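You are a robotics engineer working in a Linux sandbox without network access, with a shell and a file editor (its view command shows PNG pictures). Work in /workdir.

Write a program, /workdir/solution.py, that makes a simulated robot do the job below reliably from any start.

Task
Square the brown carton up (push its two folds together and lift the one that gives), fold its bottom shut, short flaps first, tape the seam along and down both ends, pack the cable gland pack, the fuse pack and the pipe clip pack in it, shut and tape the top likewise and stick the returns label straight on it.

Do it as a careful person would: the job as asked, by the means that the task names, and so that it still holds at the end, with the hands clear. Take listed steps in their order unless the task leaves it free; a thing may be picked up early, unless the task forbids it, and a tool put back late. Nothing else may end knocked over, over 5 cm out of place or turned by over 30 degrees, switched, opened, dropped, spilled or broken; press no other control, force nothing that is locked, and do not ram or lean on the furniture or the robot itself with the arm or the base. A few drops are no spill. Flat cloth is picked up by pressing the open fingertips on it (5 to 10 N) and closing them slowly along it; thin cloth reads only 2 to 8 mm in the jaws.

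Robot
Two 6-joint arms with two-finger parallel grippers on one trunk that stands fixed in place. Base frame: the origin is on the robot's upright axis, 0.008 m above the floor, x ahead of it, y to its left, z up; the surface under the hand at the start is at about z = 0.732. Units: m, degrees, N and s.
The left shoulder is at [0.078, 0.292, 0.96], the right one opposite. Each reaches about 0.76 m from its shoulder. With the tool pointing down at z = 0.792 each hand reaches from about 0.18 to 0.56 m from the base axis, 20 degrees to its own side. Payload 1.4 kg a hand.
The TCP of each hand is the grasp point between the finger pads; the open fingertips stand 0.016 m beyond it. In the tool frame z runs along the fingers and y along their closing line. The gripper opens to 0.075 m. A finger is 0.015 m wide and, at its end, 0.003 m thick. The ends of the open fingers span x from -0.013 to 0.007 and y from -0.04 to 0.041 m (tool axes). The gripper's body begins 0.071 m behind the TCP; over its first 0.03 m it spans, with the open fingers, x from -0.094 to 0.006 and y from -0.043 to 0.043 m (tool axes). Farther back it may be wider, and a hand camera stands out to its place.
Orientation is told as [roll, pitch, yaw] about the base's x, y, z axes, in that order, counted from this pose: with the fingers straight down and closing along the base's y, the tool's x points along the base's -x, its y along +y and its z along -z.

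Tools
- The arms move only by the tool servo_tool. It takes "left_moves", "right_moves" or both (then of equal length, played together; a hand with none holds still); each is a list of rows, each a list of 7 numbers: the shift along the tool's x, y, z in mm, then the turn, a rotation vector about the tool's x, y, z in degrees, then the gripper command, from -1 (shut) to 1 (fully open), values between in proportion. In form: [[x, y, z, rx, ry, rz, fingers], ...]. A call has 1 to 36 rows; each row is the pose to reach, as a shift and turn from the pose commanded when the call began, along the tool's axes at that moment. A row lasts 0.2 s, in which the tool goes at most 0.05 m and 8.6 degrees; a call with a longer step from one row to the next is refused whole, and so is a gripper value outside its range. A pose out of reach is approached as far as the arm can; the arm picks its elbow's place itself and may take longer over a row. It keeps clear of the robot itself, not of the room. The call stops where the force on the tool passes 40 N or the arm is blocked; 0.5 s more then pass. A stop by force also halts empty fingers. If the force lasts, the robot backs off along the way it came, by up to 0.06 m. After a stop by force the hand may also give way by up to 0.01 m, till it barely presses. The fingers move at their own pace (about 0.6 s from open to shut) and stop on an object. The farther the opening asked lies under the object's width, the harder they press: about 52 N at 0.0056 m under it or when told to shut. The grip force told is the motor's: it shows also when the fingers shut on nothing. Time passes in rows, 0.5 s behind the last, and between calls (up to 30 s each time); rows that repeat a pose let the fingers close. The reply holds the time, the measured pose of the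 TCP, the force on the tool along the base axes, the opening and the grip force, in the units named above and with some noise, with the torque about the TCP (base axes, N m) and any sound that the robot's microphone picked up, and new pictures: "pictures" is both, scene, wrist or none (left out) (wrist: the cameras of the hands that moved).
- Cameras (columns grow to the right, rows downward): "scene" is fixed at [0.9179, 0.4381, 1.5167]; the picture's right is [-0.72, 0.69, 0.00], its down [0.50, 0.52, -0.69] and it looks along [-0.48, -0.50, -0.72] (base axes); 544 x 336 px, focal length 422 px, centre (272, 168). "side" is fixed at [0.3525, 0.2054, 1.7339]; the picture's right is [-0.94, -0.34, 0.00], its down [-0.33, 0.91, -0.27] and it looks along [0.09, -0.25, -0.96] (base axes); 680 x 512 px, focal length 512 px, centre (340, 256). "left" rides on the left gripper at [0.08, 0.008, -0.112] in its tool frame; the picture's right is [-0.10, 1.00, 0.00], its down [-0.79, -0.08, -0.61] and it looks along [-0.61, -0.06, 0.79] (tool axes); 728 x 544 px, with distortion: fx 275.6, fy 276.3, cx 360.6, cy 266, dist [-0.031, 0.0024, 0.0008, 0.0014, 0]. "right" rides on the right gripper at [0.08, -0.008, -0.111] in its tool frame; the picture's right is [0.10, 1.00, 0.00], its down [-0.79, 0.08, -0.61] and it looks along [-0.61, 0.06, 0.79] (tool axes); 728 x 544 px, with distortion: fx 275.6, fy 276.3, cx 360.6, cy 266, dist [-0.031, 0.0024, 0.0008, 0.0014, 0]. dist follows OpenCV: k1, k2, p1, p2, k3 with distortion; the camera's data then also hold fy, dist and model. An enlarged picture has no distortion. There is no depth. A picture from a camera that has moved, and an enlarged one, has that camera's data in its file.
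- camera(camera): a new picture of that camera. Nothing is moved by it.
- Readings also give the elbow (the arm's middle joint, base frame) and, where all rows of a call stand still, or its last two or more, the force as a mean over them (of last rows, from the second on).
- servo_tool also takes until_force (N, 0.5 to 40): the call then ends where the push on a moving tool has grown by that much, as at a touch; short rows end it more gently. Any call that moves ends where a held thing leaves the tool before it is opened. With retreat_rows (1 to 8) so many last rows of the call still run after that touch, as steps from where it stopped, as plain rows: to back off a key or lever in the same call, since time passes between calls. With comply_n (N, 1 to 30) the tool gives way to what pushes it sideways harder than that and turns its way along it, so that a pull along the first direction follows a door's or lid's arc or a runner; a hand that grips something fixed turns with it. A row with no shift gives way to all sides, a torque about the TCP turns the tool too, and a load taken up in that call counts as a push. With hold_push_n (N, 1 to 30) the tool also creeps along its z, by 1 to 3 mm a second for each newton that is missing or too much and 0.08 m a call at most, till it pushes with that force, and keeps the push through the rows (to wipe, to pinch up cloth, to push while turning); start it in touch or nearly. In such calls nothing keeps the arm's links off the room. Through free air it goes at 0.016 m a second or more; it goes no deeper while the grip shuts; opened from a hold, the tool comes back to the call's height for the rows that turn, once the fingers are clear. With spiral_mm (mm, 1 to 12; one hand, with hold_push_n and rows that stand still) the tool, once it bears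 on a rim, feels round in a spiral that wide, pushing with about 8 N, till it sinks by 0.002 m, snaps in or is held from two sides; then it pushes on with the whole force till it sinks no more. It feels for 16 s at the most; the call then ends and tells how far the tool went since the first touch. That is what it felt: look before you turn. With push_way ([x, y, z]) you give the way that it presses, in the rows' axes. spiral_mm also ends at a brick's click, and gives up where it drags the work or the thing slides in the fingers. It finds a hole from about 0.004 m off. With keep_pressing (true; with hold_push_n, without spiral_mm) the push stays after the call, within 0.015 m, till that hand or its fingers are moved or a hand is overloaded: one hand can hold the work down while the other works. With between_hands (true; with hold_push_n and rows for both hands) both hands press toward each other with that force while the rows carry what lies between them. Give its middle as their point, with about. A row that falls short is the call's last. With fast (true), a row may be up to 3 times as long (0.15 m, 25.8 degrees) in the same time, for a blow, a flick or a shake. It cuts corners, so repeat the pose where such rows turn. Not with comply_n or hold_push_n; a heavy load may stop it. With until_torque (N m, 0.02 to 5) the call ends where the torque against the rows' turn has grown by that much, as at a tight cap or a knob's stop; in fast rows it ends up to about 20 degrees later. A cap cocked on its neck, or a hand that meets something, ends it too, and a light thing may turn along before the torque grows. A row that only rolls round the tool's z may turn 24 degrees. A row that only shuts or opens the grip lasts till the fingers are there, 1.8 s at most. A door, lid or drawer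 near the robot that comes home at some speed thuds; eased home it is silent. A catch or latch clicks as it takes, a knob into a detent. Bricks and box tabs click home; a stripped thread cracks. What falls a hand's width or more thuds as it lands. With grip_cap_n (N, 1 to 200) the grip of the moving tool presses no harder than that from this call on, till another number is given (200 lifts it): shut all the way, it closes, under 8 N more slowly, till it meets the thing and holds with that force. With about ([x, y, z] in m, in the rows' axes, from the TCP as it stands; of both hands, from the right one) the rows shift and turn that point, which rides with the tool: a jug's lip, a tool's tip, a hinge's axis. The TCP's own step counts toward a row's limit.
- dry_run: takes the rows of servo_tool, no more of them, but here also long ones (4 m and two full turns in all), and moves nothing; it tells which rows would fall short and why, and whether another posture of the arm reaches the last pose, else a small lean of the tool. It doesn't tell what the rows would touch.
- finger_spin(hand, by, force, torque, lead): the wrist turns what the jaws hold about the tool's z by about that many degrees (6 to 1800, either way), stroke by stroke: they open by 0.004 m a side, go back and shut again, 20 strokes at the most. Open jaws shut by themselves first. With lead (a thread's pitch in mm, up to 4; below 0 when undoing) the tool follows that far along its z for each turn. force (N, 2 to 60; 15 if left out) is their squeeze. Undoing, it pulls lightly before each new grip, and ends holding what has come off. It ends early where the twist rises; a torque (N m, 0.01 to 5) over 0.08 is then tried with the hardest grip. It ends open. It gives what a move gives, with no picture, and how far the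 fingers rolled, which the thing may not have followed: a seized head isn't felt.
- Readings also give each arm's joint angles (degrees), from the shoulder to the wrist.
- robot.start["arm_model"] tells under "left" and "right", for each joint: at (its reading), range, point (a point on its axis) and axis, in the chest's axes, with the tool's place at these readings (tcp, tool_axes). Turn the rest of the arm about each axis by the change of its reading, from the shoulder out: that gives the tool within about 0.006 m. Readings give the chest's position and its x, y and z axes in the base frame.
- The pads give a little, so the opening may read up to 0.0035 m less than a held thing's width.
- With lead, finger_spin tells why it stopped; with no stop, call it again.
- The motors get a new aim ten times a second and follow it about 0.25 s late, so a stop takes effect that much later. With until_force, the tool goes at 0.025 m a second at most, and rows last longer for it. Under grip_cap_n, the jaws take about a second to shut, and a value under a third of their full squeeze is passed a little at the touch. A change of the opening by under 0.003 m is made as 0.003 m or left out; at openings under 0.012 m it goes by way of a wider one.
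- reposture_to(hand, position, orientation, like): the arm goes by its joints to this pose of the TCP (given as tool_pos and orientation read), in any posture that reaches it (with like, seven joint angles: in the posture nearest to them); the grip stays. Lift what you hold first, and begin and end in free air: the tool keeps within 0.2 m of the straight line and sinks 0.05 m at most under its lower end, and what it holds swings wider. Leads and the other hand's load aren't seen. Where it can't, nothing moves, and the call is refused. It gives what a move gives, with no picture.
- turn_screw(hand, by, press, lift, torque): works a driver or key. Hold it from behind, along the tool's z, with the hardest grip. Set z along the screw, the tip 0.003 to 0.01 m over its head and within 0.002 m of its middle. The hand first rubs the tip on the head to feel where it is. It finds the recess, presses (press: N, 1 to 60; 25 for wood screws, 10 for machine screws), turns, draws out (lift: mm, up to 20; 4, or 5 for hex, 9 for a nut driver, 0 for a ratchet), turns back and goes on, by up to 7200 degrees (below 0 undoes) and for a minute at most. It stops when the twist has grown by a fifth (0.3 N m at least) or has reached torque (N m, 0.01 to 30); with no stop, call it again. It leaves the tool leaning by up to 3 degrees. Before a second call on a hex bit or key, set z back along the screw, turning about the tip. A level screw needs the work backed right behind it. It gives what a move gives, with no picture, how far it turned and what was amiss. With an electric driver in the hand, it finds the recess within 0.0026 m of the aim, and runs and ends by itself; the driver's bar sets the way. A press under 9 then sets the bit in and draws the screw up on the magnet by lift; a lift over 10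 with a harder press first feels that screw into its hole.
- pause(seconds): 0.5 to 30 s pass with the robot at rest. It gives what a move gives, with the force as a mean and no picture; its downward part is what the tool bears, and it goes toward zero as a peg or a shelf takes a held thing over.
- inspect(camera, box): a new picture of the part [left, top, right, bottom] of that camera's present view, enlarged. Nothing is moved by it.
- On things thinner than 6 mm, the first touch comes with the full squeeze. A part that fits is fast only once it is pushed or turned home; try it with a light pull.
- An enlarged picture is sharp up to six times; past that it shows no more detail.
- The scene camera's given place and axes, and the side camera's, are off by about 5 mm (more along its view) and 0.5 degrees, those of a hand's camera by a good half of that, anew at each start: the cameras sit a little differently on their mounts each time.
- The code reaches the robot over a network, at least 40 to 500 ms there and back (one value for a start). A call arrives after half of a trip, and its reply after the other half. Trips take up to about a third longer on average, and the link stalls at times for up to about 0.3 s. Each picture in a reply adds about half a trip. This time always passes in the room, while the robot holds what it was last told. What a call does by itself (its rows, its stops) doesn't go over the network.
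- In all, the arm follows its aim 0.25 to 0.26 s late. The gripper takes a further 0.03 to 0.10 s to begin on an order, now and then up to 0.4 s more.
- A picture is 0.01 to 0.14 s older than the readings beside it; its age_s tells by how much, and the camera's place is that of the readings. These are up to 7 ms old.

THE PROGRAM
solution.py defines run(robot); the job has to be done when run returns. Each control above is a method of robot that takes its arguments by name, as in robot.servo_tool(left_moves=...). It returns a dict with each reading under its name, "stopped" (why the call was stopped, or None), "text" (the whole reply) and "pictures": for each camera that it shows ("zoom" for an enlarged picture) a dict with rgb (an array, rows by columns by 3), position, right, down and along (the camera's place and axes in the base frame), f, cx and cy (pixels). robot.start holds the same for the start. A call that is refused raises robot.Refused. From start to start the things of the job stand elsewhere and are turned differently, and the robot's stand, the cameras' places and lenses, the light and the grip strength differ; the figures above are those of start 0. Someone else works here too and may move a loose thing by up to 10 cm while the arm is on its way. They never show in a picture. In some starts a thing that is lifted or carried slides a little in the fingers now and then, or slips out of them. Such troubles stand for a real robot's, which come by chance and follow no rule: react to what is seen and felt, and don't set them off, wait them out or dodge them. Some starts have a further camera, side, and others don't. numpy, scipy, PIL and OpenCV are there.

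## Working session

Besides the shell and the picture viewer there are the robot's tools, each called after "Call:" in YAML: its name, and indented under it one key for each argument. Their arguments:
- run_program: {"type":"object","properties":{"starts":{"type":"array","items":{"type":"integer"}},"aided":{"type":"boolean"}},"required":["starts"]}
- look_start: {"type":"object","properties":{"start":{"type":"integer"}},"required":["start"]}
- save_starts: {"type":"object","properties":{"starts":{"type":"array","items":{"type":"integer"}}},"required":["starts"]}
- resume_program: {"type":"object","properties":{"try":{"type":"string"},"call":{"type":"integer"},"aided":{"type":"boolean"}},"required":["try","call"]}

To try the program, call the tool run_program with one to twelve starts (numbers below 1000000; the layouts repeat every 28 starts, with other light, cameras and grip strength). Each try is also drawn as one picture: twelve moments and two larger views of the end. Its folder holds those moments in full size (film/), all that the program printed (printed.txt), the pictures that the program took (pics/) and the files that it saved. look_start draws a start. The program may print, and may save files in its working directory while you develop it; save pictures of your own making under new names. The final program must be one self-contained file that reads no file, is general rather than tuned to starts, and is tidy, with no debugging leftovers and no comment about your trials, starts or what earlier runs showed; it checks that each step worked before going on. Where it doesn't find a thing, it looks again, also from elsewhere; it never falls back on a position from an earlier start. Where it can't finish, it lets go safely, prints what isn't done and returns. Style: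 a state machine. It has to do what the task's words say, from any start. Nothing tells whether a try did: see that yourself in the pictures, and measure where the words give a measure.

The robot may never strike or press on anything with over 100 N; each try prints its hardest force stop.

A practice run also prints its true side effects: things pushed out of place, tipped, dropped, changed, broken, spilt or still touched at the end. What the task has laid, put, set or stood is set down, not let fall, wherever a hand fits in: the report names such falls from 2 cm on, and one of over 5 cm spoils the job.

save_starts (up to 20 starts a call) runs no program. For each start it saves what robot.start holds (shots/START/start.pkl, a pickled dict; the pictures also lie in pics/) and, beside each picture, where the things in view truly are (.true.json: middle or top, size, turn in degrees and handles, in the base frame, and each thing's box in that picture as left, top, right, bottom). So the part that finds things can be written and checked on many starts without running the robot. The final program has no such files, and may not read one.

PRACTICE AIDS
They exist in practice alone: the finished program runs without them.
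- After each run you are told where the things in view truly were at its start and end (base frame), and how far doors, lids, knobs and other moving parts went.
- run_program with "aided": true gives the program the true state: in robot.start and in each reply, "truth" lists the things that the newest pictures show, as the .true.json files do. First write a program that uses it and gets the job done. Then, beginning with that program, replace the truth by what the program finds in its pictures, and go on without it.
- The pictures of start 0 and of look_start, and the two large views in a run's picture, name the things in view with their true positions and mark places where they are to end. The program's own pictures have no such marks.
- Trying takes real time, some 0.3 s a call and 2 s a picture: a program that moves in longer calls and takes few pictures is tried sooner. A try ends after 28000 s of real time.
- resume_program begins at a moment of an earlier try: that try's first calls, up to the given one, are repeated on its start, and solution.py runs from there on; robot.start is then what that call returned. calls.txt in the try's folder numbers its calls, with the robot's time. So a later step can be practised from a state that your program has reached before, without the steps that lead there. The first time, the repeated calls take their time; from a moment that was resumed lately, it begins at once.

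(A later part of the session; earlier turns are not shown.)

Call:
run_program:
  starts: [410,411,412,413,414,415,416,417]
  aided: false

```text
start 410: the program ran to its end; ended at 623 s after 469 calls; force stops 0; side effects: none; picture: runs/147_start410/film.png
truly, at the start (base frame, m): cable gland pack middle [0.405, 0.27, 0.768], turned -130.0 degrees; brown carton inside top [0.434, -0.101, 0.827], turned -102.0 degrees; fuse pack middle [0.537, 0.034, 0.758], turned 172.0 degrees; pipe clip pack middle [0.553, 0.306, 0.767], turned -66.0 degrees; returns label middle [0.634, 0.128, 0.823], turned -102.0 degrees; brown carton front bottom flap middle [0.391, -0.093, 0.75], turned to 0.0 degrees (shut 90.0, open 0.0); brown carton left bottom flap middle [0.402, -0.059, 0.757], turned to 0.0 degrees (shut 90.0, open 0.0); brown carton back bottom flap middle [0.361, -0.24, 0.759], turned to 0.0 degrees (shut 90.0, open 0.0); brown carton left wall middle [0.485, -0.076, 0.757], turned to 2.0 degrees (shut 90.0, open 0.0); brown carton right bottom flap middle [0.358, -0.275, 0.753], turned to -0.0 degrees (shut 90.0, open 0.0); brown carton back wall middle [0.448, -0.257, 0.759], turned to 178.0 degrees (shut 90.0, open 0.0); brown carton right wall middle [0.441, -0.292, 0.753], turned to 2.0 degrees (shut 90.0, open 0.0); brown carton left top flap middle [0.568, -0.093, 0.757], turned to 0.0 degrees (shut 90.0, open 0.0); brown carton front top flap middle [0.565, -0.128, 0.75], turned to 0.0 degrees (shut 90.0, open 0.0); brown carton back top flap middle [0.535, -0.275, 0.759], turned to 0.0 degrees (shut 90.0, open 0.0); brown carton right top flap middle [0.524, -0.309, 0.753], turned to -0.0 degrees (shut 90.0, open 0.0)
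truly, at the end (base frame, m): brown carton middle [0.495, -0.038, 0.801], turned -45.0 degrees; cable gland pack middle [0.502, -0.095, 0.776], turned 131.0 degrees; brown carton inside top [0.441, -0.093, 0.756], turned -45.0 degrees; fuse pack middle [0.632, 0.037, 0.758], turned 173.0 degrees; pipe clip pack middle [0.453, -0.15, 0.775], turned -40.0 degrees; returns label middle [0.634, 0.128, 0.823], turned -101.0 degrees; brown carton back top flap middle [0.392, -0.152, 0.89], turned to 0.1 degrees (shut 90.0, open 0.0); brown carton back wall middle [0.392, -0.152, 0.801], turned to 92.6 degrees (shut 90.0, open 0.0); brown carton right top flap middle [0.523, -0.174, 0.886], turned to 0.0 degrees (shut 90.0, open 0.0); blue tape gun middle [0.339, -0.51, 0.777], turned 40.0 degrees; brown carton left top flap middle [0.363, -0.017, 0.886], turned to -0.0 degrees (shut 90.0, open 0.0); brown carton right wall middle [0.523, -0.174, 0.801], turned to 87.4 degrees (shut 90.0, open 0.0); brown carton back bottom flap middle [0.419, -0.125, 0.75], turned to 90.2 degrees (shut 90.0, open 0.0); brown carton front top flap middle [0.496, -0.038, 0.89], turned to -1.4 degrees (shut 90.0, open 0.0); brown carton left wall middle [0.363, -0.017, 0.801], turned to 87.4 degrees (shut 90.0, open 0.0); brown carton right bottom flap middle [0.495, -0.148, 0.754], turned to 89.9 degrees (shut 90.0, open 0.0)
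truly, parts that move: brown carton front bottom flap turns from 90 (shut) to 0 (open) degrees: 0 at the start, -2.2 to 90.3 on the way, 90.2 at the end; brown carton left bottom flap turns from 90 (shut) to 0 (open) degrees: 0 at the start, 0 to 112.7 on the way, 89.9 at the end; brown carton back bottom flap turns from 90 (shut) to 0 (open) degrees: 0 at the start, -8.3 to 90.3 on the way, 90.2 at the end; brown carton left wall turns from 90 (shut) to 0 (open) degrees: 2 at the start, 2 to 135 on the way, 87.4 at the end; brown carton right bottom flap turns from 90 (shut) to 0 (open) degrees: -0 at the start, -0 to 115.1 on the way, 89.9 at the end; brown carton back wall turns from 90 (shut) to 0 (open) degrees: 178 at the start, 45 to 178 on the way, 92.6 at the end; brown carton right wall turns from 90 (shut) to 0 (open) degrees: 2 at the start, 2 to 135 on the way, 87.4 at the end; brown carton left top flap turns from 90 (shut) to 0 (open) degrees: 0 at the start, 0 to 0 on the way, -0 at the end
arrange: the left arm has no room
turn: the carton has slipped from between the hands
take_pack: the left arm has no room
take_pack: the left arm has no room
take_pack: the left arm has no room
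take_pack: the left arm has no room
take_pack: the left arm has no room
take_pack: the left arm has no room
Not done: pack the fuse pack, fold the top, tape the top, put the tape gun back, stick the label on straight.

start 411: the program ran to its end; ended at 1115 s after 762 calls; force stops 0; side effects: none; picture: runs/147_start411/film.png
truly, at the start (base frame, m): brown carton middle [0.483, -0.108, 0.738], turned -93.0 degrees; cable gland pack middle [0.333, 0.147, 0.756], turned -81.0 degrees; brown carton inside top [0.438, -0.106, 0.815], turned -93.0 degrees; fuse pack middle [0.45, 0.123, 0.746], turned -141.0 degrees; pipe clip pack middle [0.387, 0.307, 0.755], turned -129.0 degrees; returns label middle [0.557, 0.201, 0.811], turned -91.0 degrees; brown carton front bottom flap middle [0.394, -0.104, 0.738], turned to 0.0 degrees (shut 90.0, open 0.0); brown carton back bottom flap middle [0.387, -0.254, 0.747], turned to 0.0 degrees (shut 90.0, open 0.0); brown carton left bottom flap middle [0.399, -0.069, 0.744], turned to 0.0 degrees (shut 90.0, open 0.0); brown carton right bottom flap middle [0.389, -0.289, 0.741], turned to -0.0 degrees (shut 90.0, open 0.0); brown carton back wall middle [0.476, -0.258, 0.747], turned to 178.0 degrees (shut 90.0, open 0.0); brown carton left wall middle [0.484, -0.073, 0.744], turned to 2.0 degrees (shut 90.0, open 0.0); brown carton right wall middle [0.474, -0.293, 0.741], turned to 2.0 degrees (shut 90.0, open 0.0); brown carton front top flap middle [0.571, -0.112, 0.738], turned to 0.0 degrees (shut 90.0, open 0.0); brown carton back top flap middle [0.565, -0.262, 0.747], turned to 0.0 degrees (shut 90.0, open 0.0); brown carton left top flap middle [0.569, -0.077, 0.744], turned to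 0.0 degrees (shut 90.0, open 0.0)
truly, at the end (base frame, m): brown carton middle [0.477, -0.032, 0.789], turned -44.0 degrees; cable gland pack middle [0.485, -0.093, 0.763], turned -47.0 degrees; brown carton inside top [0.424, -0.087, 0.744], turned -44.0 degrees; pipe clip pack middle [0.44, -0.147, 0.762], turned 139.0 degrees; returns label middle [0.448, -0.061, 0.841], turned -134.0 degrees; brown carton back top flap middle [0.402, -0.119, 0.839], turned to 90.2 degrees (shut 90.0, open 0.0); brown carton back wall middle [0.375, -0.147, 0.789], turned to 92.2 degrees (shut 90.0, open 0.0); brown carton right top flap middle [0.479, -0.141, 0.835], turned to 90.0 degrees (shut 90.0, open 0.0); brown carton left top flap middle [0.374, -0.037, 0.835], turned to 90.0 degrees (shut 90.0, open 0.0); brown carton front top flap middle [0.451, -0.059, 0.839], turned to 90.3 degrees (shut 90.0, open 0.0); brown carton right wall middle [0.507, -0.166, 0.789], turned to 87.8 degrees (shut 90.0, open 0.0); brown carton back bottom flap middle [0.402, -0.119, 0.738], turned to 90.0 degrees (shut 90.0, open 0.0); brown carton right bottom flap middle [0.479, -0.141, 0.742], turned to 89.7 degrees (shut 90.0, open 0.0); brown carton left wall middle [0.345, -0.012, 0.789], turned to 87.8 degrees (shut 90.0, open 0.0); label feeder middle [0.583, 0.2, 0.774], turned -91.0 degrees; brown carton left bottom flap middle [0.374, -0.037, 0.742], turned to 89.7 degrees (shut 90.0, open 0.0)
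truly, parts that move: brown carton front bottom flap turns from 90 (shut) to 0 (open) degrees: 0 at the start, 0 to 90.3 on the way, 90 at the end; brown carton back bottom flap turns from 90 (shut) to 0 (open) degrees: 0 at the start, -8.2 to 90.3 on the way, 90 at the end; brown carton left bottom flap turns from 90 (shut) to 0 (open) degrees: 0 at the start, 0 to 116.6 on the way, 89.7 at the end; brown carton right bottom flap turns from 90 (shut) to 0 (open) degrees: -0 at the start, -0 to 114.5 on the way, 89.7 at the end; brown carton back wall turns from 90 (shut) to 0 (open) degrees: 178 at the start, 45 to 178 on the way, 92.2 at the end; brown carton left wall turns from 90 (shut) to 0 (open) degrees: 2 at the start, 2 to 135 on the way, 87.8 at the end; brown carton right wall turns from 90 (shut) to 0 (open) degrees: 2 at the start, 2 to 135 on the way, 87.8 at the end; brown carton front top flap turns from 90 (shut) to 0 (open) degrees: 0 at the start, -7.5 to 90.3 on the way, 90.3 at the end
arrange: an arm has been stopped
arrange: an arm has been stopped
The job is done.

start 412: the program ran to its end; ended at 1053 s after 754 calls; force stops 0; side effects: none; picture: runs/147_start412/film.png
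truly, at the start (base frame, m): brown carton middle [0.435, -0.019, 0.736], turned -68.0 degrees; cable gland pack middle [0.222, 0.295, 0.754], turned 113.0 degrees; brown carton inside top [0.394, -0.036, 0.812], turned -68.0 degrees; fuse pack middle [0.321, 0.326, 0.744], turned 40.0 degrees; pipe clip pack middle [0.415, 0.523, 0.753], turned 49.0 degrees; returns label middle [0.495, 0.363, 0.809], turned -74.0 degrees; brown carton left bottom flap middle [0.343, -0.019, 0.742], turned to 0.0 degrees (shut 90.0, open 0.0); brown carton front bottom flap middle [0.353, -0.053, 0.736], turned to 0.0 degrees (shut 90.0, open 0.0); brown carton left wall middle [0.422, 0.013, 0.742], turned to 2.0 degrees (shut 90.0, open 0.0); brown carton back bottom flap middle [0.41, -0.191, 0.745], turned to 0.0 degrees (shut 90.0, open 0.0); label feeder middle [0.519, 0.37, 0.771], turned -74.0 degrees; brown carton left top flap middle [0.5, 0.046, 0.742], turned to 0.0 degrees (shut 90.0, open 0.0); brown carton back wall middle [0.492, -0.158, 0.745], turned to 178.0 degrees (shut 90.0, open 0.0); brown carton front top flap middle [0.517, 0.015, 0.736], turned to 0.0 degrees (shut 90.0, open 0.0); brown carton back top flap middle [0.574, -0.124, 0.745], turned to 0.0 degrees (shut 90.0, open 0.0)
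truly, at the end (base frame, m): brown carton middle [0.5, -0.027, 0.786], turned -44.0 degrees; cable gland pack middle [0.506, -0.087, 0.761], turned -47.0 degrees; brown carton inside top [0.447, -0.082, 0.742], turned -44.0 degrees; fuse pack middle [0.489, -0.118, 0.791], turned -46.0 degrees; pipe clip pack middle [0.46, -0.137, 0.76], turned -42.0 degrees; returns label middle [0.469, -0.057, 0.839], turned -135.0 degrees; brown carton back top flap middle [0.424, -0.113, 0.837], turned to 90.2 degrees (shut 90.0, open 0.0); brown carton back wall middle [0.398, -0.141, 0.786], turned to 92.0 degrees (shut 90.0, open 0.0); brown carton right top flap middle [0.501, -0.136, 0.833], turned to 90.0 degrees (shut 90.0, open 0.0); brown carton left top flap middle [0.397, -0.032, 0.833], turned to 90.0 degrees (shut 90.0, open 0.0); label feeder middle [0.52, 0.37, 0.771], turned -74.0 degrees; brown carton front top flap middle [0.474, -0.054, 0.837], turned to 90.3 degrees (shut 90.0, open 0.0); brown carton right wall middle [0.53, -0.161, 0.786], turned to 88.0 degrees (shut 90.0, open 0.0); brown carton back bottom flap middle [0.424, -0.113, 0.736], turned to 90.0 degrees (shut 90.0, open 0.0); brown carton left wall middle [0.368, -0.006, 0.786], turned to 88.0 degrees (shut 90.0, open 0.0); brown carton left bottom flap middle [0.397, -0.032, 0.739], turned to 89.7 degrees (shut 90.0, open 0.0)
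truly, parts that move: brown carton left bottom flap turns from 90 (shut) to 0 (open) degrees: 0 at the start, 0 to 116.4 on the way, 89.7 at the end; brown carton front bottom flap turns from 90 (shut) to 0 (open) degrees: 0 at the start, -1.8 to 90.3 on the way, 90 at the end; brown carton left wall turns from 90 (shut) to 0 (open) degrees: 2 at the start, 2 to 135 on the way, 88 at the end; brown carton back bottom flap turns from 90 (shut) to 0 (open) degrees: 0 at the start, -16.3 to 90.3 on the way, 90 at the end; brown carton left top flap turns from 90 (shut) to 0 (open) degrees: 0 at the start, 0 to 117 on the way, 90 at the end; brown carton back wall turns from 90 (shut) to 0 (open) degrees: 178 at the start, 45 to 178 on the way, 92 at the end; brown carton front top flap turns from 90 (shut) to 0 (open) degrees: 0 at the start, -8.5 to 90.3 on the way, 90.3 at the end; brown carton back top flap turns from 90 (shut) to 0 (open) degrees: 0 at the start, -0.4 to 90.3 on the way, 90.2 at the end
take_pack: the left arm has no room
The job is done.

start 413: the program ran to its end; ended at 1041 s after 718 calls; force stops 0; side effects: none; picture: runs/147_start413/film.png
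truly, at the start (base frame, m): brown carton middle [0.396, -0.005, 0.747], turned -69.0 degrees; cable gland pack middle [0.306, 0.358, 0.766], turned -68.0 degrees; brown carton inside top [0.354, -0.021, 0.824], turned -69.0 degrees; fuse pack middle [0.484, 0.485, 0.756], turned -54.0 degrees; pipe clip pack middle [0.546, 0.209, 0.765], turned 132.0 degrees; returns label middle [0.544, 0.347, 0.821], turned -82.0 degrees; brown carton left bottom flap middle [0.304, -0.003, 0.754], turned to 0.0 degrees (shut 90.0, open 0.0); brown carton front bottom flap middle [0.313, -0.037, 0.747], turned to 0.0 degrees (shut 90.0, open 0.0); brown carton left wall middle [0.383, 0.028, 0.754], turned to 2.0 degrees (shut 90.0, open 0.0); brown carton back bottom flap middle [0.368, -0.177, 0.757], turned to 0.0 degrees (shut 90.0, open 0.0); brown carton left top flap middle [0.462, 0.058, 0.754], turned to 0.0 degrees (shut 90.0, open 0.0); brown carton front top flap middle [0.479, 0.027, 0.747], turned to 0.0 degrees (shut 90.0, open 0.0); brown carton back wall middle [0.45, -0.145, 0.757], turned to 178.0 degrees (shut 90.0, open 0.0); brown carton right bottom flap middle [0.384, -0.208, 0.75], turned to -0.0 degrees (shut 90.0, open 0.0); brown carton right wall middle [0.463, -0.178, 0.75], turned to 2.0 degrees (shut 90.0, open 0.0); label feeder middle [0.569, 0.351, 0.783], turned -82.0 degrees
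truly, at the end (base frame, m): brown carton middle [0.496, -0.039, 0.798], turned -42.0 degrees; cable gland pack middle [0.503, -0.096, 0.773], turned -51.0 degrees; brown carton inside top [0.444, -0.095, 0.753], turned -42.0 degrees; fuse pack middle [0.485, -0.132, 0.802], turned -43.0 degrees; pipe clip pack middle [0.447, -0.142, 0.772], turned 135.0 degrees; returns label middle [0.471, -0.071, 0.851], turned -132.0 degrees; brown carton back top flap middle [0.422, -0.128, 0.849], turned to 90.2 degrees (shut 90.0, open 0.0); brown carton back wall middle [0.397, -0.156, 0.798], turned to 92.1 degrees (shut 90.0, open 0.0); brown carton right top flap middle [0.5, -0.148, 0.845], turned to 90.0 degrees (shut 90.0, open 0.0); brown carton left top flap middle [0.392, -0.047, 0.845], turned to 90.0 degrees (shut 90.0, open 0.0); brown carton front top flap middle [0.47, -0.067, 0.849], turned to 90.3 degrees (shut 90.0, open 0.0); brown carton right wall middle [0.529, -0.172, 0.798], turned to 87.9 degrees (shut 90.0, open 0.0); brown carton back bottom flap middle [0.422, -0.128, 0.747], turned to 90.0 degrees (shut 90.0, open 0.0); label feeder middle [0.569, 0.351, 0.783], turned -82.0 degrees; brown carton left wall middle [0.363, -0.022, 0.798], turned to 87.9 degrees (shut 90.0, open 0.0); brown carton left bottom flap middle [0.392, -0.047, 0.751], turned to 89.7 degrees (shut 90.0, open 0.0)
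truly, parts that move: brown carton left bottom flap turns from 90 (shut) to 0 (open) degrees: 0 at the start, 0 to 113.7 on the way, 89.7 at the end; brown carton front bottom flap turns from 90 (shut) to 0 (open) degrees: 0 at the start, 0 to 90.3 on the way, 90 at the end; brown carton left wall turns from 90 (shut) to 0 (open) degrees: 2 at the start, 2 to 135 on the way, 87.9 at the end; brown carton back bottom flap turns from 90 (shut) to 0 (open) degrees: 0 at the start, -9.8 to 90.3 on the way, 90 at the end; brown carton left top flap turns from 90 (shut) to 0 (open) degrees: 0 at the start, 0 to 116.9 on the way, 90 at the end; brown carton front top flap turns from 90 (shut) to 0 (open) degrees: 0 at the start, -10.1 to 90.3 on the way, 90.3 at the end; brown carton back wall turns from 90 (shut) to 0 (open) degrees: 178 at the start, 45 to 178 on the way, 92.1 at the end; brown carton right bottom flap turns from 90 (shut) to 0 (open) degrees: -0 at the start, -0 to 113.3 on the way, 89.7 at the end
The job is done.

start 414: the program ran to its end; ended at 927 s after 682 calls; force stops 0; side effects: none; picture: runs/147_start414/film.png
truly, at the start (base frame, m): brown carton middle [0.388, 0.018, 0.745], turned -83.0 degrees; cable gland pack middle [0.335, 0.222, 0.763], turned -67.0 degrees; brown carton inside top [0.344, 0.013, 0.822], turned -83.0 degrees; fuse pack middle [0.437, 0.198, 0.753], turned -172.0 degrees; pipe clip pack middle [0.287, 0.366, 0.762], turned -46.0 degrees; returns label middle [0.553, 0.252, 0.818], turned -97.0 degrees; brown carton left bottom flap middle [0.299, 0.043, 0.751], turned to 0.0 degrees (shut 90.0, open 0.0); brown carton front bottom flap middle [0.3, 0.007, 0.745], turned to 0.0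 degrees (shut 90.0, open 0.0); brown carton left wall middle [0.384, 0.053, 0.751], turned to 2.0 degrees (shut 90.0, open 0.0); brown carton back bottom flap middle [0.318, -0.141, 0.754], turned to 0.0 degrees (shut 90.0, open 0.0); brown carton back wall middle [0.406, -0.131, 0.754], turned to 178.0 degrees (shut 90.0, open 0.0); brown carton right bottom flap middle [0.326, -0.176, 0.748], turned to -0.0 degrees (shut 90.0, open 0.0); brown carton left top flap middle [0.468, 0.063, 0.751], turned to 0.0 degrees (shut 90.0, open 0.0); brown carton front top flap middle [0.476, 0.029, 0.745], turned to 0.0 degrees (shut 90.0, open 0.0); brown carton right wall middle [0.41, -0.166, 0.748], turned to 2.0 degrees (shut 90.0, open 0.0); brown carton back top flap middle [0.494, -0.12, 0.754], turned to 0.0 degrees (shut 90.0, open 0.0)
truly, at the end (base frame, m): brown carton middle [0.489, -0.027, 0.796], turned -44.0 degrees; cable gland pack middle [0.5, -0.087, 0.77], turned -49.0 degrees; brown carton inside top [0.436, -0.082, 0.751], turned -44.0 degrees; fuse pack middle [0.475, -0.116, 0.8], turned 135.0 degrees; pipe clip pack middle [0.451, -0.138, 0.769], turned -43.0 degrees; returns label middle [0.465, -0.06, 0.848], turned -133.0 degrees; brown carton back top flap middle [0.413, -0.114, 0.846], turned to 90.2 degrees (shut 90.0, open 0.0); brown carton back wall middle [0.387, -0.141, 0.796], turned to 92.0 degrees (shut 90.0, open 0.0); brown carton right top flap middle [0.491, -0.136, 0.842], turned to 90.0 degrees (shut 90.0, open 0.0); brown carton left top flap middle [0.386, -0.032, 0.842], turned to 90.0 degrees (shut 90.0, open 0.0); brown carton front top flap middle [0.463, -0.054, 0.846], turned to 90.3 degrees (shut 90.0, open 0.0);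 brown carton right wall middle [0.519, -0.161, 0.796], turned to 88.0 degrees (shut 90.0, open 0.0); brown carton back bottom flap middle [0.413, -0.114, 0.745], turned to 90.0 degrees (shut 90.0, open 0.0); label feeder middle [0.579, 0.249, 0.781], turned -97.0 degrees; brown carton left wall middle [0.357, -0.007, 0.796], turned to 88.0 degrees (shut 90.0, open 0.0); brown carton left bottom flap middle [0.386, -0.032, 0.749], turned to 89.7 degrees (shut 90.0, open 0.0)
truly, parts that move: brown carton left bottom flap turns from 90 (shut) to 0 (open) degrees: 0 at the start, 0 to 114.6 on the way, 89.7 at the end; brown carton front bottom flap turns from 90 (shut) to 0 (open) degrees: 0 at the start, -0.9 to 90.3 on the way, 90 at the end; brown carton left wall turns from 90 (shut) to 0 (open) degrees: 2 at the start, 2 to 135 on the way, 88 at the end; brown carton back bottom flap turns from 90 (shut) to 0 (open) degrees: 0 at the start, -8.3 to 90.3 on the way, 90 at the end; brown carton back wall turns from 90 (shut) to 0 (open) degrees: 178 at the start, 45 to 178 on the way, 92 at the end; brown carton right bottom flap turns from 90 (shut) to 0 (open) degrees: -0 at the start, -0 to 112 on the way, 89.7 at the end; brown carton left top flap turns from 90 (shut) to 0 (open) degrees: 0 at the start, 0 to 116.1 on the way, 90 at the end; brown carton front top flap turns from 90 (shut) to 0 (open) degrees: 0 at the start, -9.3 to 90.3 on the way, 90.3 at the end
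The job is done.

start 415: the program ran to its end; ended at 1097 s after 703 calls; force stops 0; side effects: none; picture: runs/147_start415/film.png
truly, at the start (base frame, m): cable gland pack middle [0.325, 0.29, 0.765], turned -86.0 degrees; brown carton inside top [0.493, 0.094, 0.824], turned -111.0 degrees; fuse pack middle [0.514, 0.427, 0.755], turned 118.0 degrees; pipe clip pack middle [0.372, 0.435, 0.764], turned -1.0 degrees; returns label middle [0.554, 0.307, 0.821], turned -88.0 degrees; brown carton back bottom flap middle [0.398, -0.03, 0.756], turned to 0.0 degrees (shut 90.0, open 0.0); brown carton right bottom flap middle [0.389, -0.064, 0.75], turned to -0.0 degrees (shut 90.0, open 0.0); brown carton front bottom flap middle [0.452, 0.11, 0.747], turned to 0.0 degrees (shut 90.0, open 0.0); brown carton left bottom flap middle [0.468, 0.142, 0.754], turned to 0.0 degrees (shut 90.0, open 0.0); brown carton back wall middle [0.481, -0.062, 0.756], turned to 178.0 degrees (shut 90.0, open 0.0); label feeder middle [0.58, 0.308, 0.783], turned -88.0 degrees; brown carton left wall middle [0.548, 0.111, 0.754], turned to 2.0 degrees (shut 90.0, open 0.0); brown carton back top flap middle [0.564, -0.094, 0.756], turned to 0.0 degrees (shut 90.0, open 0.0); brown carton front top flap middle [0.618, 0.046, 0.747], turned to 0.0 degrees (shut 90.0, open 0.0); brown carton left top flap middle [0.627, 0.08, 0.754], turned to 0.0 degrees (shut 90.0, open 0.0)
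truly, at the end (base frame, m): brown carton middle [0.487, -0.037, 0.798], turned -43.0 degrees; cable gland pack middle [0.499, -0.1, 0.773], turned -47.0 degrees; brown carton inside top [0.435, -0.093, 0.753], turned -43.0 degrees; fuse pack middle [0.473, -0.129, 0.802], turned 136.0 degrees; pipe clip pack middle [0.447, -0.15, 0.772], turned -40.0 degrees; returns label middle [0.458, -0.069, 0.851], turned -133.0 degrees; brown carton back top flap middle [0.412, -0.125, 0.848], turned to 90.2 degrees (shut 90.0, open 0.0); brown carton back wall middle [0.386, -0.153, 0.798], turned to 92.1 degrees (shut 90.0, open 0.0); brown carton right top flap middle [0.49, -0.146, 0.845], turned to 90.0 degrees (shut 90.0, open 0.0); brown carton left top flap middle [0.383, -0.044, 0.845], turned to 90.0 degrees (shut 90.0, open 0.0); brown carton front top flap middle [0.461, -0.065, 0.848], turned to 90.3 degrees (shut 90.0, open 0.0); brown carton right wall middle [0.518, -0.171, 0.798], turned to 87.9 degrees (shut 90.0, open 0.0); blue tape gun middle [0.484, -0.401, 0.774], turned 11.0 degrees; brown carton back bottom flap middle [0.412, -0.125, 0.747], turned to 90.0 degrees (shut 90.0, open 0.0); brown carton left wall middle [0.354, -0.019, 0.798], turned to 87.9 degrees (shut 90.0, open 0.0); label feeder middle [0.58, 0.308, 0.783], turned -88.0 degrees
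truly, parts that move: brown carton back bottom flap turns from 90 (shut) to 0 (open) degrees: 0 at the start, -14.2 to 90.3 on the way, 90 at the end; brown carton right bottom flap turns from 90 (shut) to 0 (open) degrees: -0 at the start, -0 to 116.4 on the way, 89.7 at the end; brown carton front bottom flap turns from 90 (shut) to 0 (open) degrees: 0 at the start, 0 to 90.3 on the way, 90 at the end; brown carton left bottom flap turns from 90 (shut) to 0 (open) degrees: 0 at the start, 0 to 117.5 on the way, 89.7 at the end; brown carton back wall turns from 90 (shut) to 0 (open) degrees: 178 at the start, 45 to 178 on the way, 92.1 at the end; brown carton left wall turns from 90 (shut) to 0 (open) degrees: 2 at the start, 2 to 135 on the way, 87.9 at the end; brown carton back top flap turns from 90 (shut) to 0 (open) degrees: 0 at the start, 0 to 90.3 on the way, 90.2 at the end; brown carton front top flap turns from 90 (shut) to 0 (open) degrees: 0 at the start, -7.8 to 90.3 on the way, 90.3 at the end
The job is done.

start 416: the program ran to its end; ended at 786 s after 510 calls; force stops 0; side effects: none; picture: runs/147_start416/film.png
truly, at the start (base frame, m): brown carton middle [0.454, -0.152, 0.743], turned -105.0 degrees; cable gland pack middle [0.397, 0.109, 0.761], turned 42.0 degrees; brown carton inside top [0.41, -0.141, 0.82], turned -105.0 degrees; fuse pack middle [0.518, 0.081, 0.751], turned -155.0 degrees; pipe clip pack middle [0.602, 0.24, 0.76], turned 135.0 degrees; returns label middle [0.697, 0.076, 0.817], turned -109.0 degrees; brown carton left bottom flap middle [0.38, -0.097, 0.75], turned to 0.0 degrees (shut 90.0, open 0.0); brown carton front bottom flap middle [0.368, -0.13, 0.743], turned to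 0.0 degrees (shut 90.0, open 0.0); brown carton back bottom flap middle [0.329, -0.275, 0.752], turned to 0.0 degrees (shut 90.0, open 0.0); brown carton left wall middle [0.463, -0.119, 0.75], turned to 2.0 degrees (shut 90.0, open 0.0); brown carton right bottom flap middle [0.324, -0.31, 0.746], turned to -0.0 degrees (shut 90.0, open 0.0); brown carton back wall middle [0.415, -0.297, 0.752], turned to 178.0 degrees (shut 90.0, open 0.0); brown carton right wall middle [0.406, -0.332, 0.746], turned to 2.0 degrees (shut 90.0, open 0.0); brown carton left top flap middle [0.545, -0.14, 0.75], turned to 0.0 degrees (shut 90.0, open 0.0); brown carton front top flap middle [0.539, -0.175, 0.743], turned to 0.0 degrees (shut 90.0, open 0.0); brown carton back top flap middle [0.501, -0.32, 0.752], turned to 0.0 degrees (shut 90.0, open 0.0)
truly, at the end (base frame, m): brown carton middle [0.527, -0.041, 0.794], turned -64.0 degrees; cable gland pack middle [0.489, 0.35, 0.761], turned 45.0 degrees; brown carton inside top [0.458, -0.075, 0.749], turned -64.0 degrees; fuse pack middle [0.441, 0.215, 0.751], turned 150.0 degrees; pipe clip pack middle [0.602, 0.24, 0.76], turned 135.0 degrees; returns label middle [0.697, 0.076, 0.817], turned -109.0 degrees; brown carton back top flap middle [0.392, -0.114, 0.883], turned to 1.0 degrees (shut 90.0, open 0.0); brown carton right top flap middle [0.508, -0.177, 0.879], turned to 1.4 degrees (shut 90.0, open 0.0); brown carton back wall middle [0.391, -0.114, 0.794], turned to 92.5 degrees (shut 90.0, open 0.0); brown carton left top flap middle [0.41, 0.022, 0.879], turned to 1.3 degrees (shut 90.0, open 0.0); blue tape gun middle [0.333, -0.511, 0.77], turned 39.0 degrees; brown carton right wall middle [0.508, -0.178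, 0.794], turned to 87.5 degrees (shut 90.0, open 0.0); brown carton left wall middle [0.41, 0.023, 0.794], turned to 87.5 degrees (shut 90.0, open 0.0); brown carton front top flap middle [0.526, -0.042, 0.883], turned to 1.2 degrees (shut 90.0, open 0.0); brown carton back bottom flap middle [0.426, -0.098, 0.743], turned to 90.1 degrees (shut 90.0, open 0.0); brown carton right bottom flap middle [0.49, -0.145, 0.747], turned to 89.8 degrees (shut 90.0, open 0.0)
truly, parts that move: brown carton left bottom flap turns from 90 (shut) to 0 (open) degrees: 0 at the start, 0 to 112.3 on the way, 89.8 at the end; brown carton front bottom flap turns from 90 (shut) to 0 (open) degrees: 0 at the start, -3.4 to 90.3 on the way, 90.1 at the end; brown carton back bottom flap turns from 90 (shut) to 0 (open) degrees: 0 at the start, -8.3 to 90.3 on the way, 90.1 at the end; brown carton left wall turns from 90 (shut) to 0 (open) degrees: 2 at the start, 2 to 135 on the way, 87.5 at the end; brown carton right bottom flap turns from 90 (shut) to 0 (open) degrees: -0 at the start, -0 to 119 on the way, 89.8 at the end; brown carton back wall turns from 90 (shut) to 0 (open) degrees: 178 at the start, 45 to 178 on the way, 92.5 at the end; brown carton right wall turns from 90 (shut) to 0 (open) degrees: 2 at the start, 2 to 135 on the way, 87.5 at the end; brown carton left top flap turns from 90 (shut) to 0 (open) degrees: 0 at the start, 0 to 14.4 on the way, 1.3 at the end
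stand: an arm has fallen short
turn: the carton has slipped from between the hands
turn: the carton has slipped from between the hands
turn: the carton has slipped from between the hands
turn: the carton has slipped from between the hands
turn: the carton has slipped from between the hands
turn: the carton has slipped from between the hands
Not done: pack the cable gland pack, pack the fuse pack, pack the pipe clip pack, fold the top, tape the top, put the tape gun back, stick the label on straight.

start 417: the program ran to its end; ended at 735 s after 542 calls; force stops 0; side effects: none; picture: runs/147_start417/film.png
truly, at the start (base frame, m): brown carton middle [0.392, -0.165, 0.734], turned -102.0 degrees; cable gland pack middle [0.598, 0.221, 0.752], turned 178.0 degrees; brown carton inside top [0.348, -0.155, 0.811], turned -102.0 degrees; fuse pack middle [0.456, -0.01, 0.742], turned -13.0 degrees; pipe clip pack middle [0.581, 0.022, 0.751], turned 168.0 degrees; returns label middle [0.698, -0.005, 0.807], turned -101.0 degrees; brown carton back bottom flap middle [0.273, -0.293, 0.743], turned to 0.0 degrees (shut 90.0, open 0.0); brown carton front bottom flap middle [0.305, -0.146, 0.734], turned to 0.0 degrees (shut 90.0, open 0.0); brown carton back wall middle [0.36, -0.311, 0.743], turned to 178.0 degrees (shut 90.0, open 0.0); brown carton left bottom flap middle [0.316, -0.112, 0.741], turned to 0.0 degrees (shut 90.0, open 0.0); brown carton left wall middle [0.399, -0.13, 0.741], turned to 2.0 degrees (shut 90.0, open 0.0); brown carton back top flap middle [0.447, -0.33, 0.743], turned to 0.0 degrees (shut 90.0, open 0.0); brown carton front top flap middle [0.479, -0.183, 0.734], turned to 0.0 degrees (shut 90.0,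 open 0.0); brown carton left top flap middle [0.482, -0.148, 0.741], turned to 0.0 degrees (shut 90.0, open 0.0)
truly, at the end (base frame, m): brown carton middle [0.588, -0.073, 0.785], turned -82.0 degrees; cable gland pack middle [0.598, 0.221, 0.752], turned 178.0 degrees; brown carton inside top [0.512, -0.084, 0.74], turned -82.0 degrees; fuse pack middle [0.505, 0.338, 0.742], turned 45.0 degrees; pipe clip pack middle [0.466, 0.183, 0.751], turned 121.0 degrees; returns label middle [0.698, -0.005, 0.807], turned -101.0 degrees; brown carton back top flap middle [0.436, -0.101, 0.874], turned to -1.3 degrees (shut 90.0, open 0.0); brown carton right top flap middle [0.522, -0.168, 0.855], turned to 52.3 degrees (shut 90.0, open 0.0); blue tape gun middle [0.313, -0.494, 0.761], turned 52.0 degrees; brown carton back wall middle [0.436, -0.101, 0.785], turned to 92.5 degrees (shut 90.0, open 0.0); brown carton right wall middle [0.528, -0.198, 0.785], turned to 87.5 degrees (shut 90.0, open 0.0); brown carton left top flap middle [0.498, 0.017, 0.869], turned to 10.8 degrees (shut 90.0, open 0.0); brown carton right bottom flap middle [0.521, -0.16, 0.738], turned to 89.9 degrees (shut 90.0, open 0.0); brown carton front top flap middle [0.588, -0.073, 0.874], turned to -1.1 degrees (shut 90.0, open 0.0); brown carton back bottom flap middle [0.474, -0.096, 0.734], turned to 90.3 degrees (shut 90.0, open 0.0); brown carton left wall middle [0.496, 0.024, 0.785], turned to 87.5 degrees (shut 90.0, open 0.0)
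truly, parts that move: brown carton back bottom flap turns from 90 (shut) to 0 (open) degrees: 0 at the start, -8.5 to 90.3 on the way, 90.3 at the end; brown carton front bottom flap turns from 90 (shut) to 0 (open) degrees: 0 at the start, 0 to 90.3 on the way, 90.2 at the end; brown carton back wall turns from 90 (shut) to 0 (open) degrees: 178 at the start, 45 to 178 on the way, 92.5 at the end; brown carton left bottom flap turns from 90 (shut) to 0 (open) degrees: 0 at the start, 0 to 112.9 on the way, 89.9 at the end; brown carton left wall turns from 90 (shut) to 0 (open) degrees: 2 at the start, 2 to 135 on the way, 87.5 at the end; brown carton back top flap turns from 90 (shut) to 0 (open) degrees: 0 at the start, -1.3 to 2.8 on the way, -1.3 at the end; brown carton front top flap turns from 90 (shut) to 0 (open) degrees: 0 at the start, -1.4 to 1.5 on the way, -1.1 at the end; brown carton left top flap turns from 90 (shut) to 0 (open) degrees: 0 at the start, 0 to 23.6 on the way, 10.8 at the end
start_tape: an arm has been stopped
turn: the carton has slipped from between the hands
turn: the carton has slipped from between the hands
turn: the carton has slipped from between the hands
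turn: the carton has slipped from between the hands
turn: the carton has slipped from between the hands
turn: the carton has slipped from between the hands
Not done: pack the cable gland pack, pack the fuse pack, pack the pipe clip pack, fold the top, tape the top, put the tape gun back, stick the label on straight.
```

```bash
cd /workdir; python3 mk.py until=fold_short_flaps,fold_short_flaps; cat job4.py; cat step4.py
```

```text
class Packing(Taping):
    """Turning the carton over and filling it."""

    def turn_over(self):
        """From here on the carton's frame points to its top."""
        self.carton = Carton(self.carton.B @ pose(R=rot(X, 180)), 180 - self.carton.corner, OPENED, SHUT)
        return self.turn

    def turn(self):
        """Lifted off its middle, the carton swings round by a quarter turn."""
        distance, angle = apart(self.carton.B, self.work @ ON_ITS_SIDE)
        if distance < 0.035 and angle < 12:
            return self.stand
        self.lift_by_walls(PIVOT, 0.187 if angle > 60 else 0.135, self.work @ ON_ITS_SIDE)
        return self.turn

    def take_pack(self):
        arm, room = self.left, self.room
        pack = next((pack for pack in room.packs if 'pack the ' + pack.name not in self.done), None)
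        if pack is None:
            return self.fold_short_flaps
        self.centre()
        try:
            plan_packing(arm, room, pack, self.carton)
        except Setback:
            self.put_aside(pack, app(self.carton.B, rim(0.3, 0.24, FLOOR)))
        self.fetch(arm, pack, lambda: plan_packing(arm, room, pack, self.carton))
        return self.stow_pack

    def stow_pack(self):
        body, arm, B = self.body, self.left, self.carton.B
        pack = next(pack for pack in self.room.packs if pack.held is not None)
        self.stand_by(self.right, [Balls(arm.balls(ik(arm.sign, way_in(B, pack, pack.held))[0]).reshape(-1, 4))])
        body.travel(arm, way_in(B, pack, pack.held)[0], self.obstacles())
        self.check_hold(arm, pack)
        if self.moved():
            return self.stow_pack
        poses = list(way_in(B, pack, pack.held))
        for k, T in enumerate(poses[:-1]):
            body.go(arm, T, speed=0.06)
            if np.linalg.norm(arm.error()) > 0.018:
                body.go(arm, poses[k::-1], speed=0.06)
                raise Setback('the hand does not go into the carton')
            body.settle(arm, tries=2)
        for aside in np.outer([0, 0.005, 0.009], np.sign(BERTHS[pack.name].across) * B[:3, 1]):
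            above, down = (shifted(T, aside) for T in poses[-2:])
            body.go(arm, [above, down, Way(down, -1.5 * Z)], speed=0.04)
            if arm.error()[2] < 0.005:
                break
        if arm.error()[2] > 0.02:
            body.go(arm, poses[::-1], speed=0.06)
            raise Setback('the %s does not go down into the carton' % pack.name)
        arm.carry()
        pack.T, pack.held = arm.T @ inv(pack.held), None
        body.go(arm, arm.goal)
        body.grip(arm, pack.size[1] + 0.007)
        body.go(arm, poses[-2::-1], speed=0.06)
        if not self.inside(pack):
            pack.fallen = True
            raise Setback('the %s is not in the carton' % pack.name)
        return self.take_pack

    def inside(self, pack):
        """Looks into the carton from above, and counts a pack as packed if its colour shows there.
        A little of that will do if something covers the card where the pack was laid."""
        self.rest(self.left, self.obstacles(), -20)
        self.look_at(self.right, app(self.carton.B, 0.03 * X), (0.33, 0.38), 0.97)
        view = self.eyes.view('right')
        area = view.read(pack.colour, app(self.carton.B, grid((-0.1, -0.07), (0.1, 0.07), 0.005, 0)))[0].sum() * 0.005 ** 2
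        card, seen = view.read('brown', app(pack.T, grid(-pack.size / 4, pack.size / 4, 0.005, pack.size[2])))
        covered = not pack.fallen and card.sum() < 0.5 * seen.sum()
        if area > (0.01 if covered else 0.12) * pack.size[0] * pack.size[1]:
            self.done.add('pack the ' + pack.name)
        return 'pack the ' + pack.name in self.done


# ---------------------------------------------------------------- turning the carton over and packing it

PIVOT, ON_ITS_SIDE = (0, 0.04, 0.007), pose((0, 0.03, 0.079), rot(Z, -12) @ rot(X, 90))
FLOOR = -0.045
Berth = namedtuple('Berth', 'across lean height')
BERTHS = {'cable gland pack': Berth(0.039, 20, 0), 'pipe clip pack': Berth(-0.034, -10, 0), 'fuse pack': Berth(0.004, 0, 0.039)}


def packing_holds(pack):
    return pack_holds(pack, (-50, -40, -30), pack.size[0] / 2 - 0.022)


def way_in(B, pack, held):
    """Poses of the tool from above the open carton down to a pack's berth. The hand only just fits in: it goes
    down midway between the end walls, and leans to lay the pack to one side."""
    across, lean, height = BERTHS[pack.name]
    facing, tilt = rot(Z, heading(-held[:, 0])), np.degrees(np.arccos(-held[2, 2]))
    corners = cuboid(pack.size, pack.middle)
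    outline = np.vstack([corners, app(held, [(-0.096, 0, -0.05), (0.099, 0, -0.134)])])

    def tool(least_tilt, up):
        R = rot(X, lean) @ rot(Y, min(0, tilt - least_tilt)) @ facing
        along = outline @ R[0]
        return pose((0.002 - (along.max() + along.min()) / 2, across - min(up, 0.045) * sin(lean),
                     FLOOR + height + up - (corners @ R[2]).min()), R) @ held

    return B @ [tool(60, 0.19 - height), tool(53, 0.11 - height), tool(42, 0.045), tool(40, 0)]


def plan_packing(arm, room, pack, carton):
    holds, around = packing_holds(pack), room.around(*room.packs)
    ways = [way_in(carton.B, pack, held) for held in holds.held]
    cost = Options(arm, ways, [around] * 4, pack.size[1], holds.cost + 6 * (holds.held[:, 2, 2] + cos(45)) ** 2).rating
    cost = rate_holds(arm, pack.T @ holds.taken, room.around(pack) + carton.blocks(), OPEN, cost)
    if cost.min() > 6:
        raise Setback('the %s lies awkwardly' % pack.name)
    return holds.taken[cost.argmin()], holds.held[cost.argmin()], None
```

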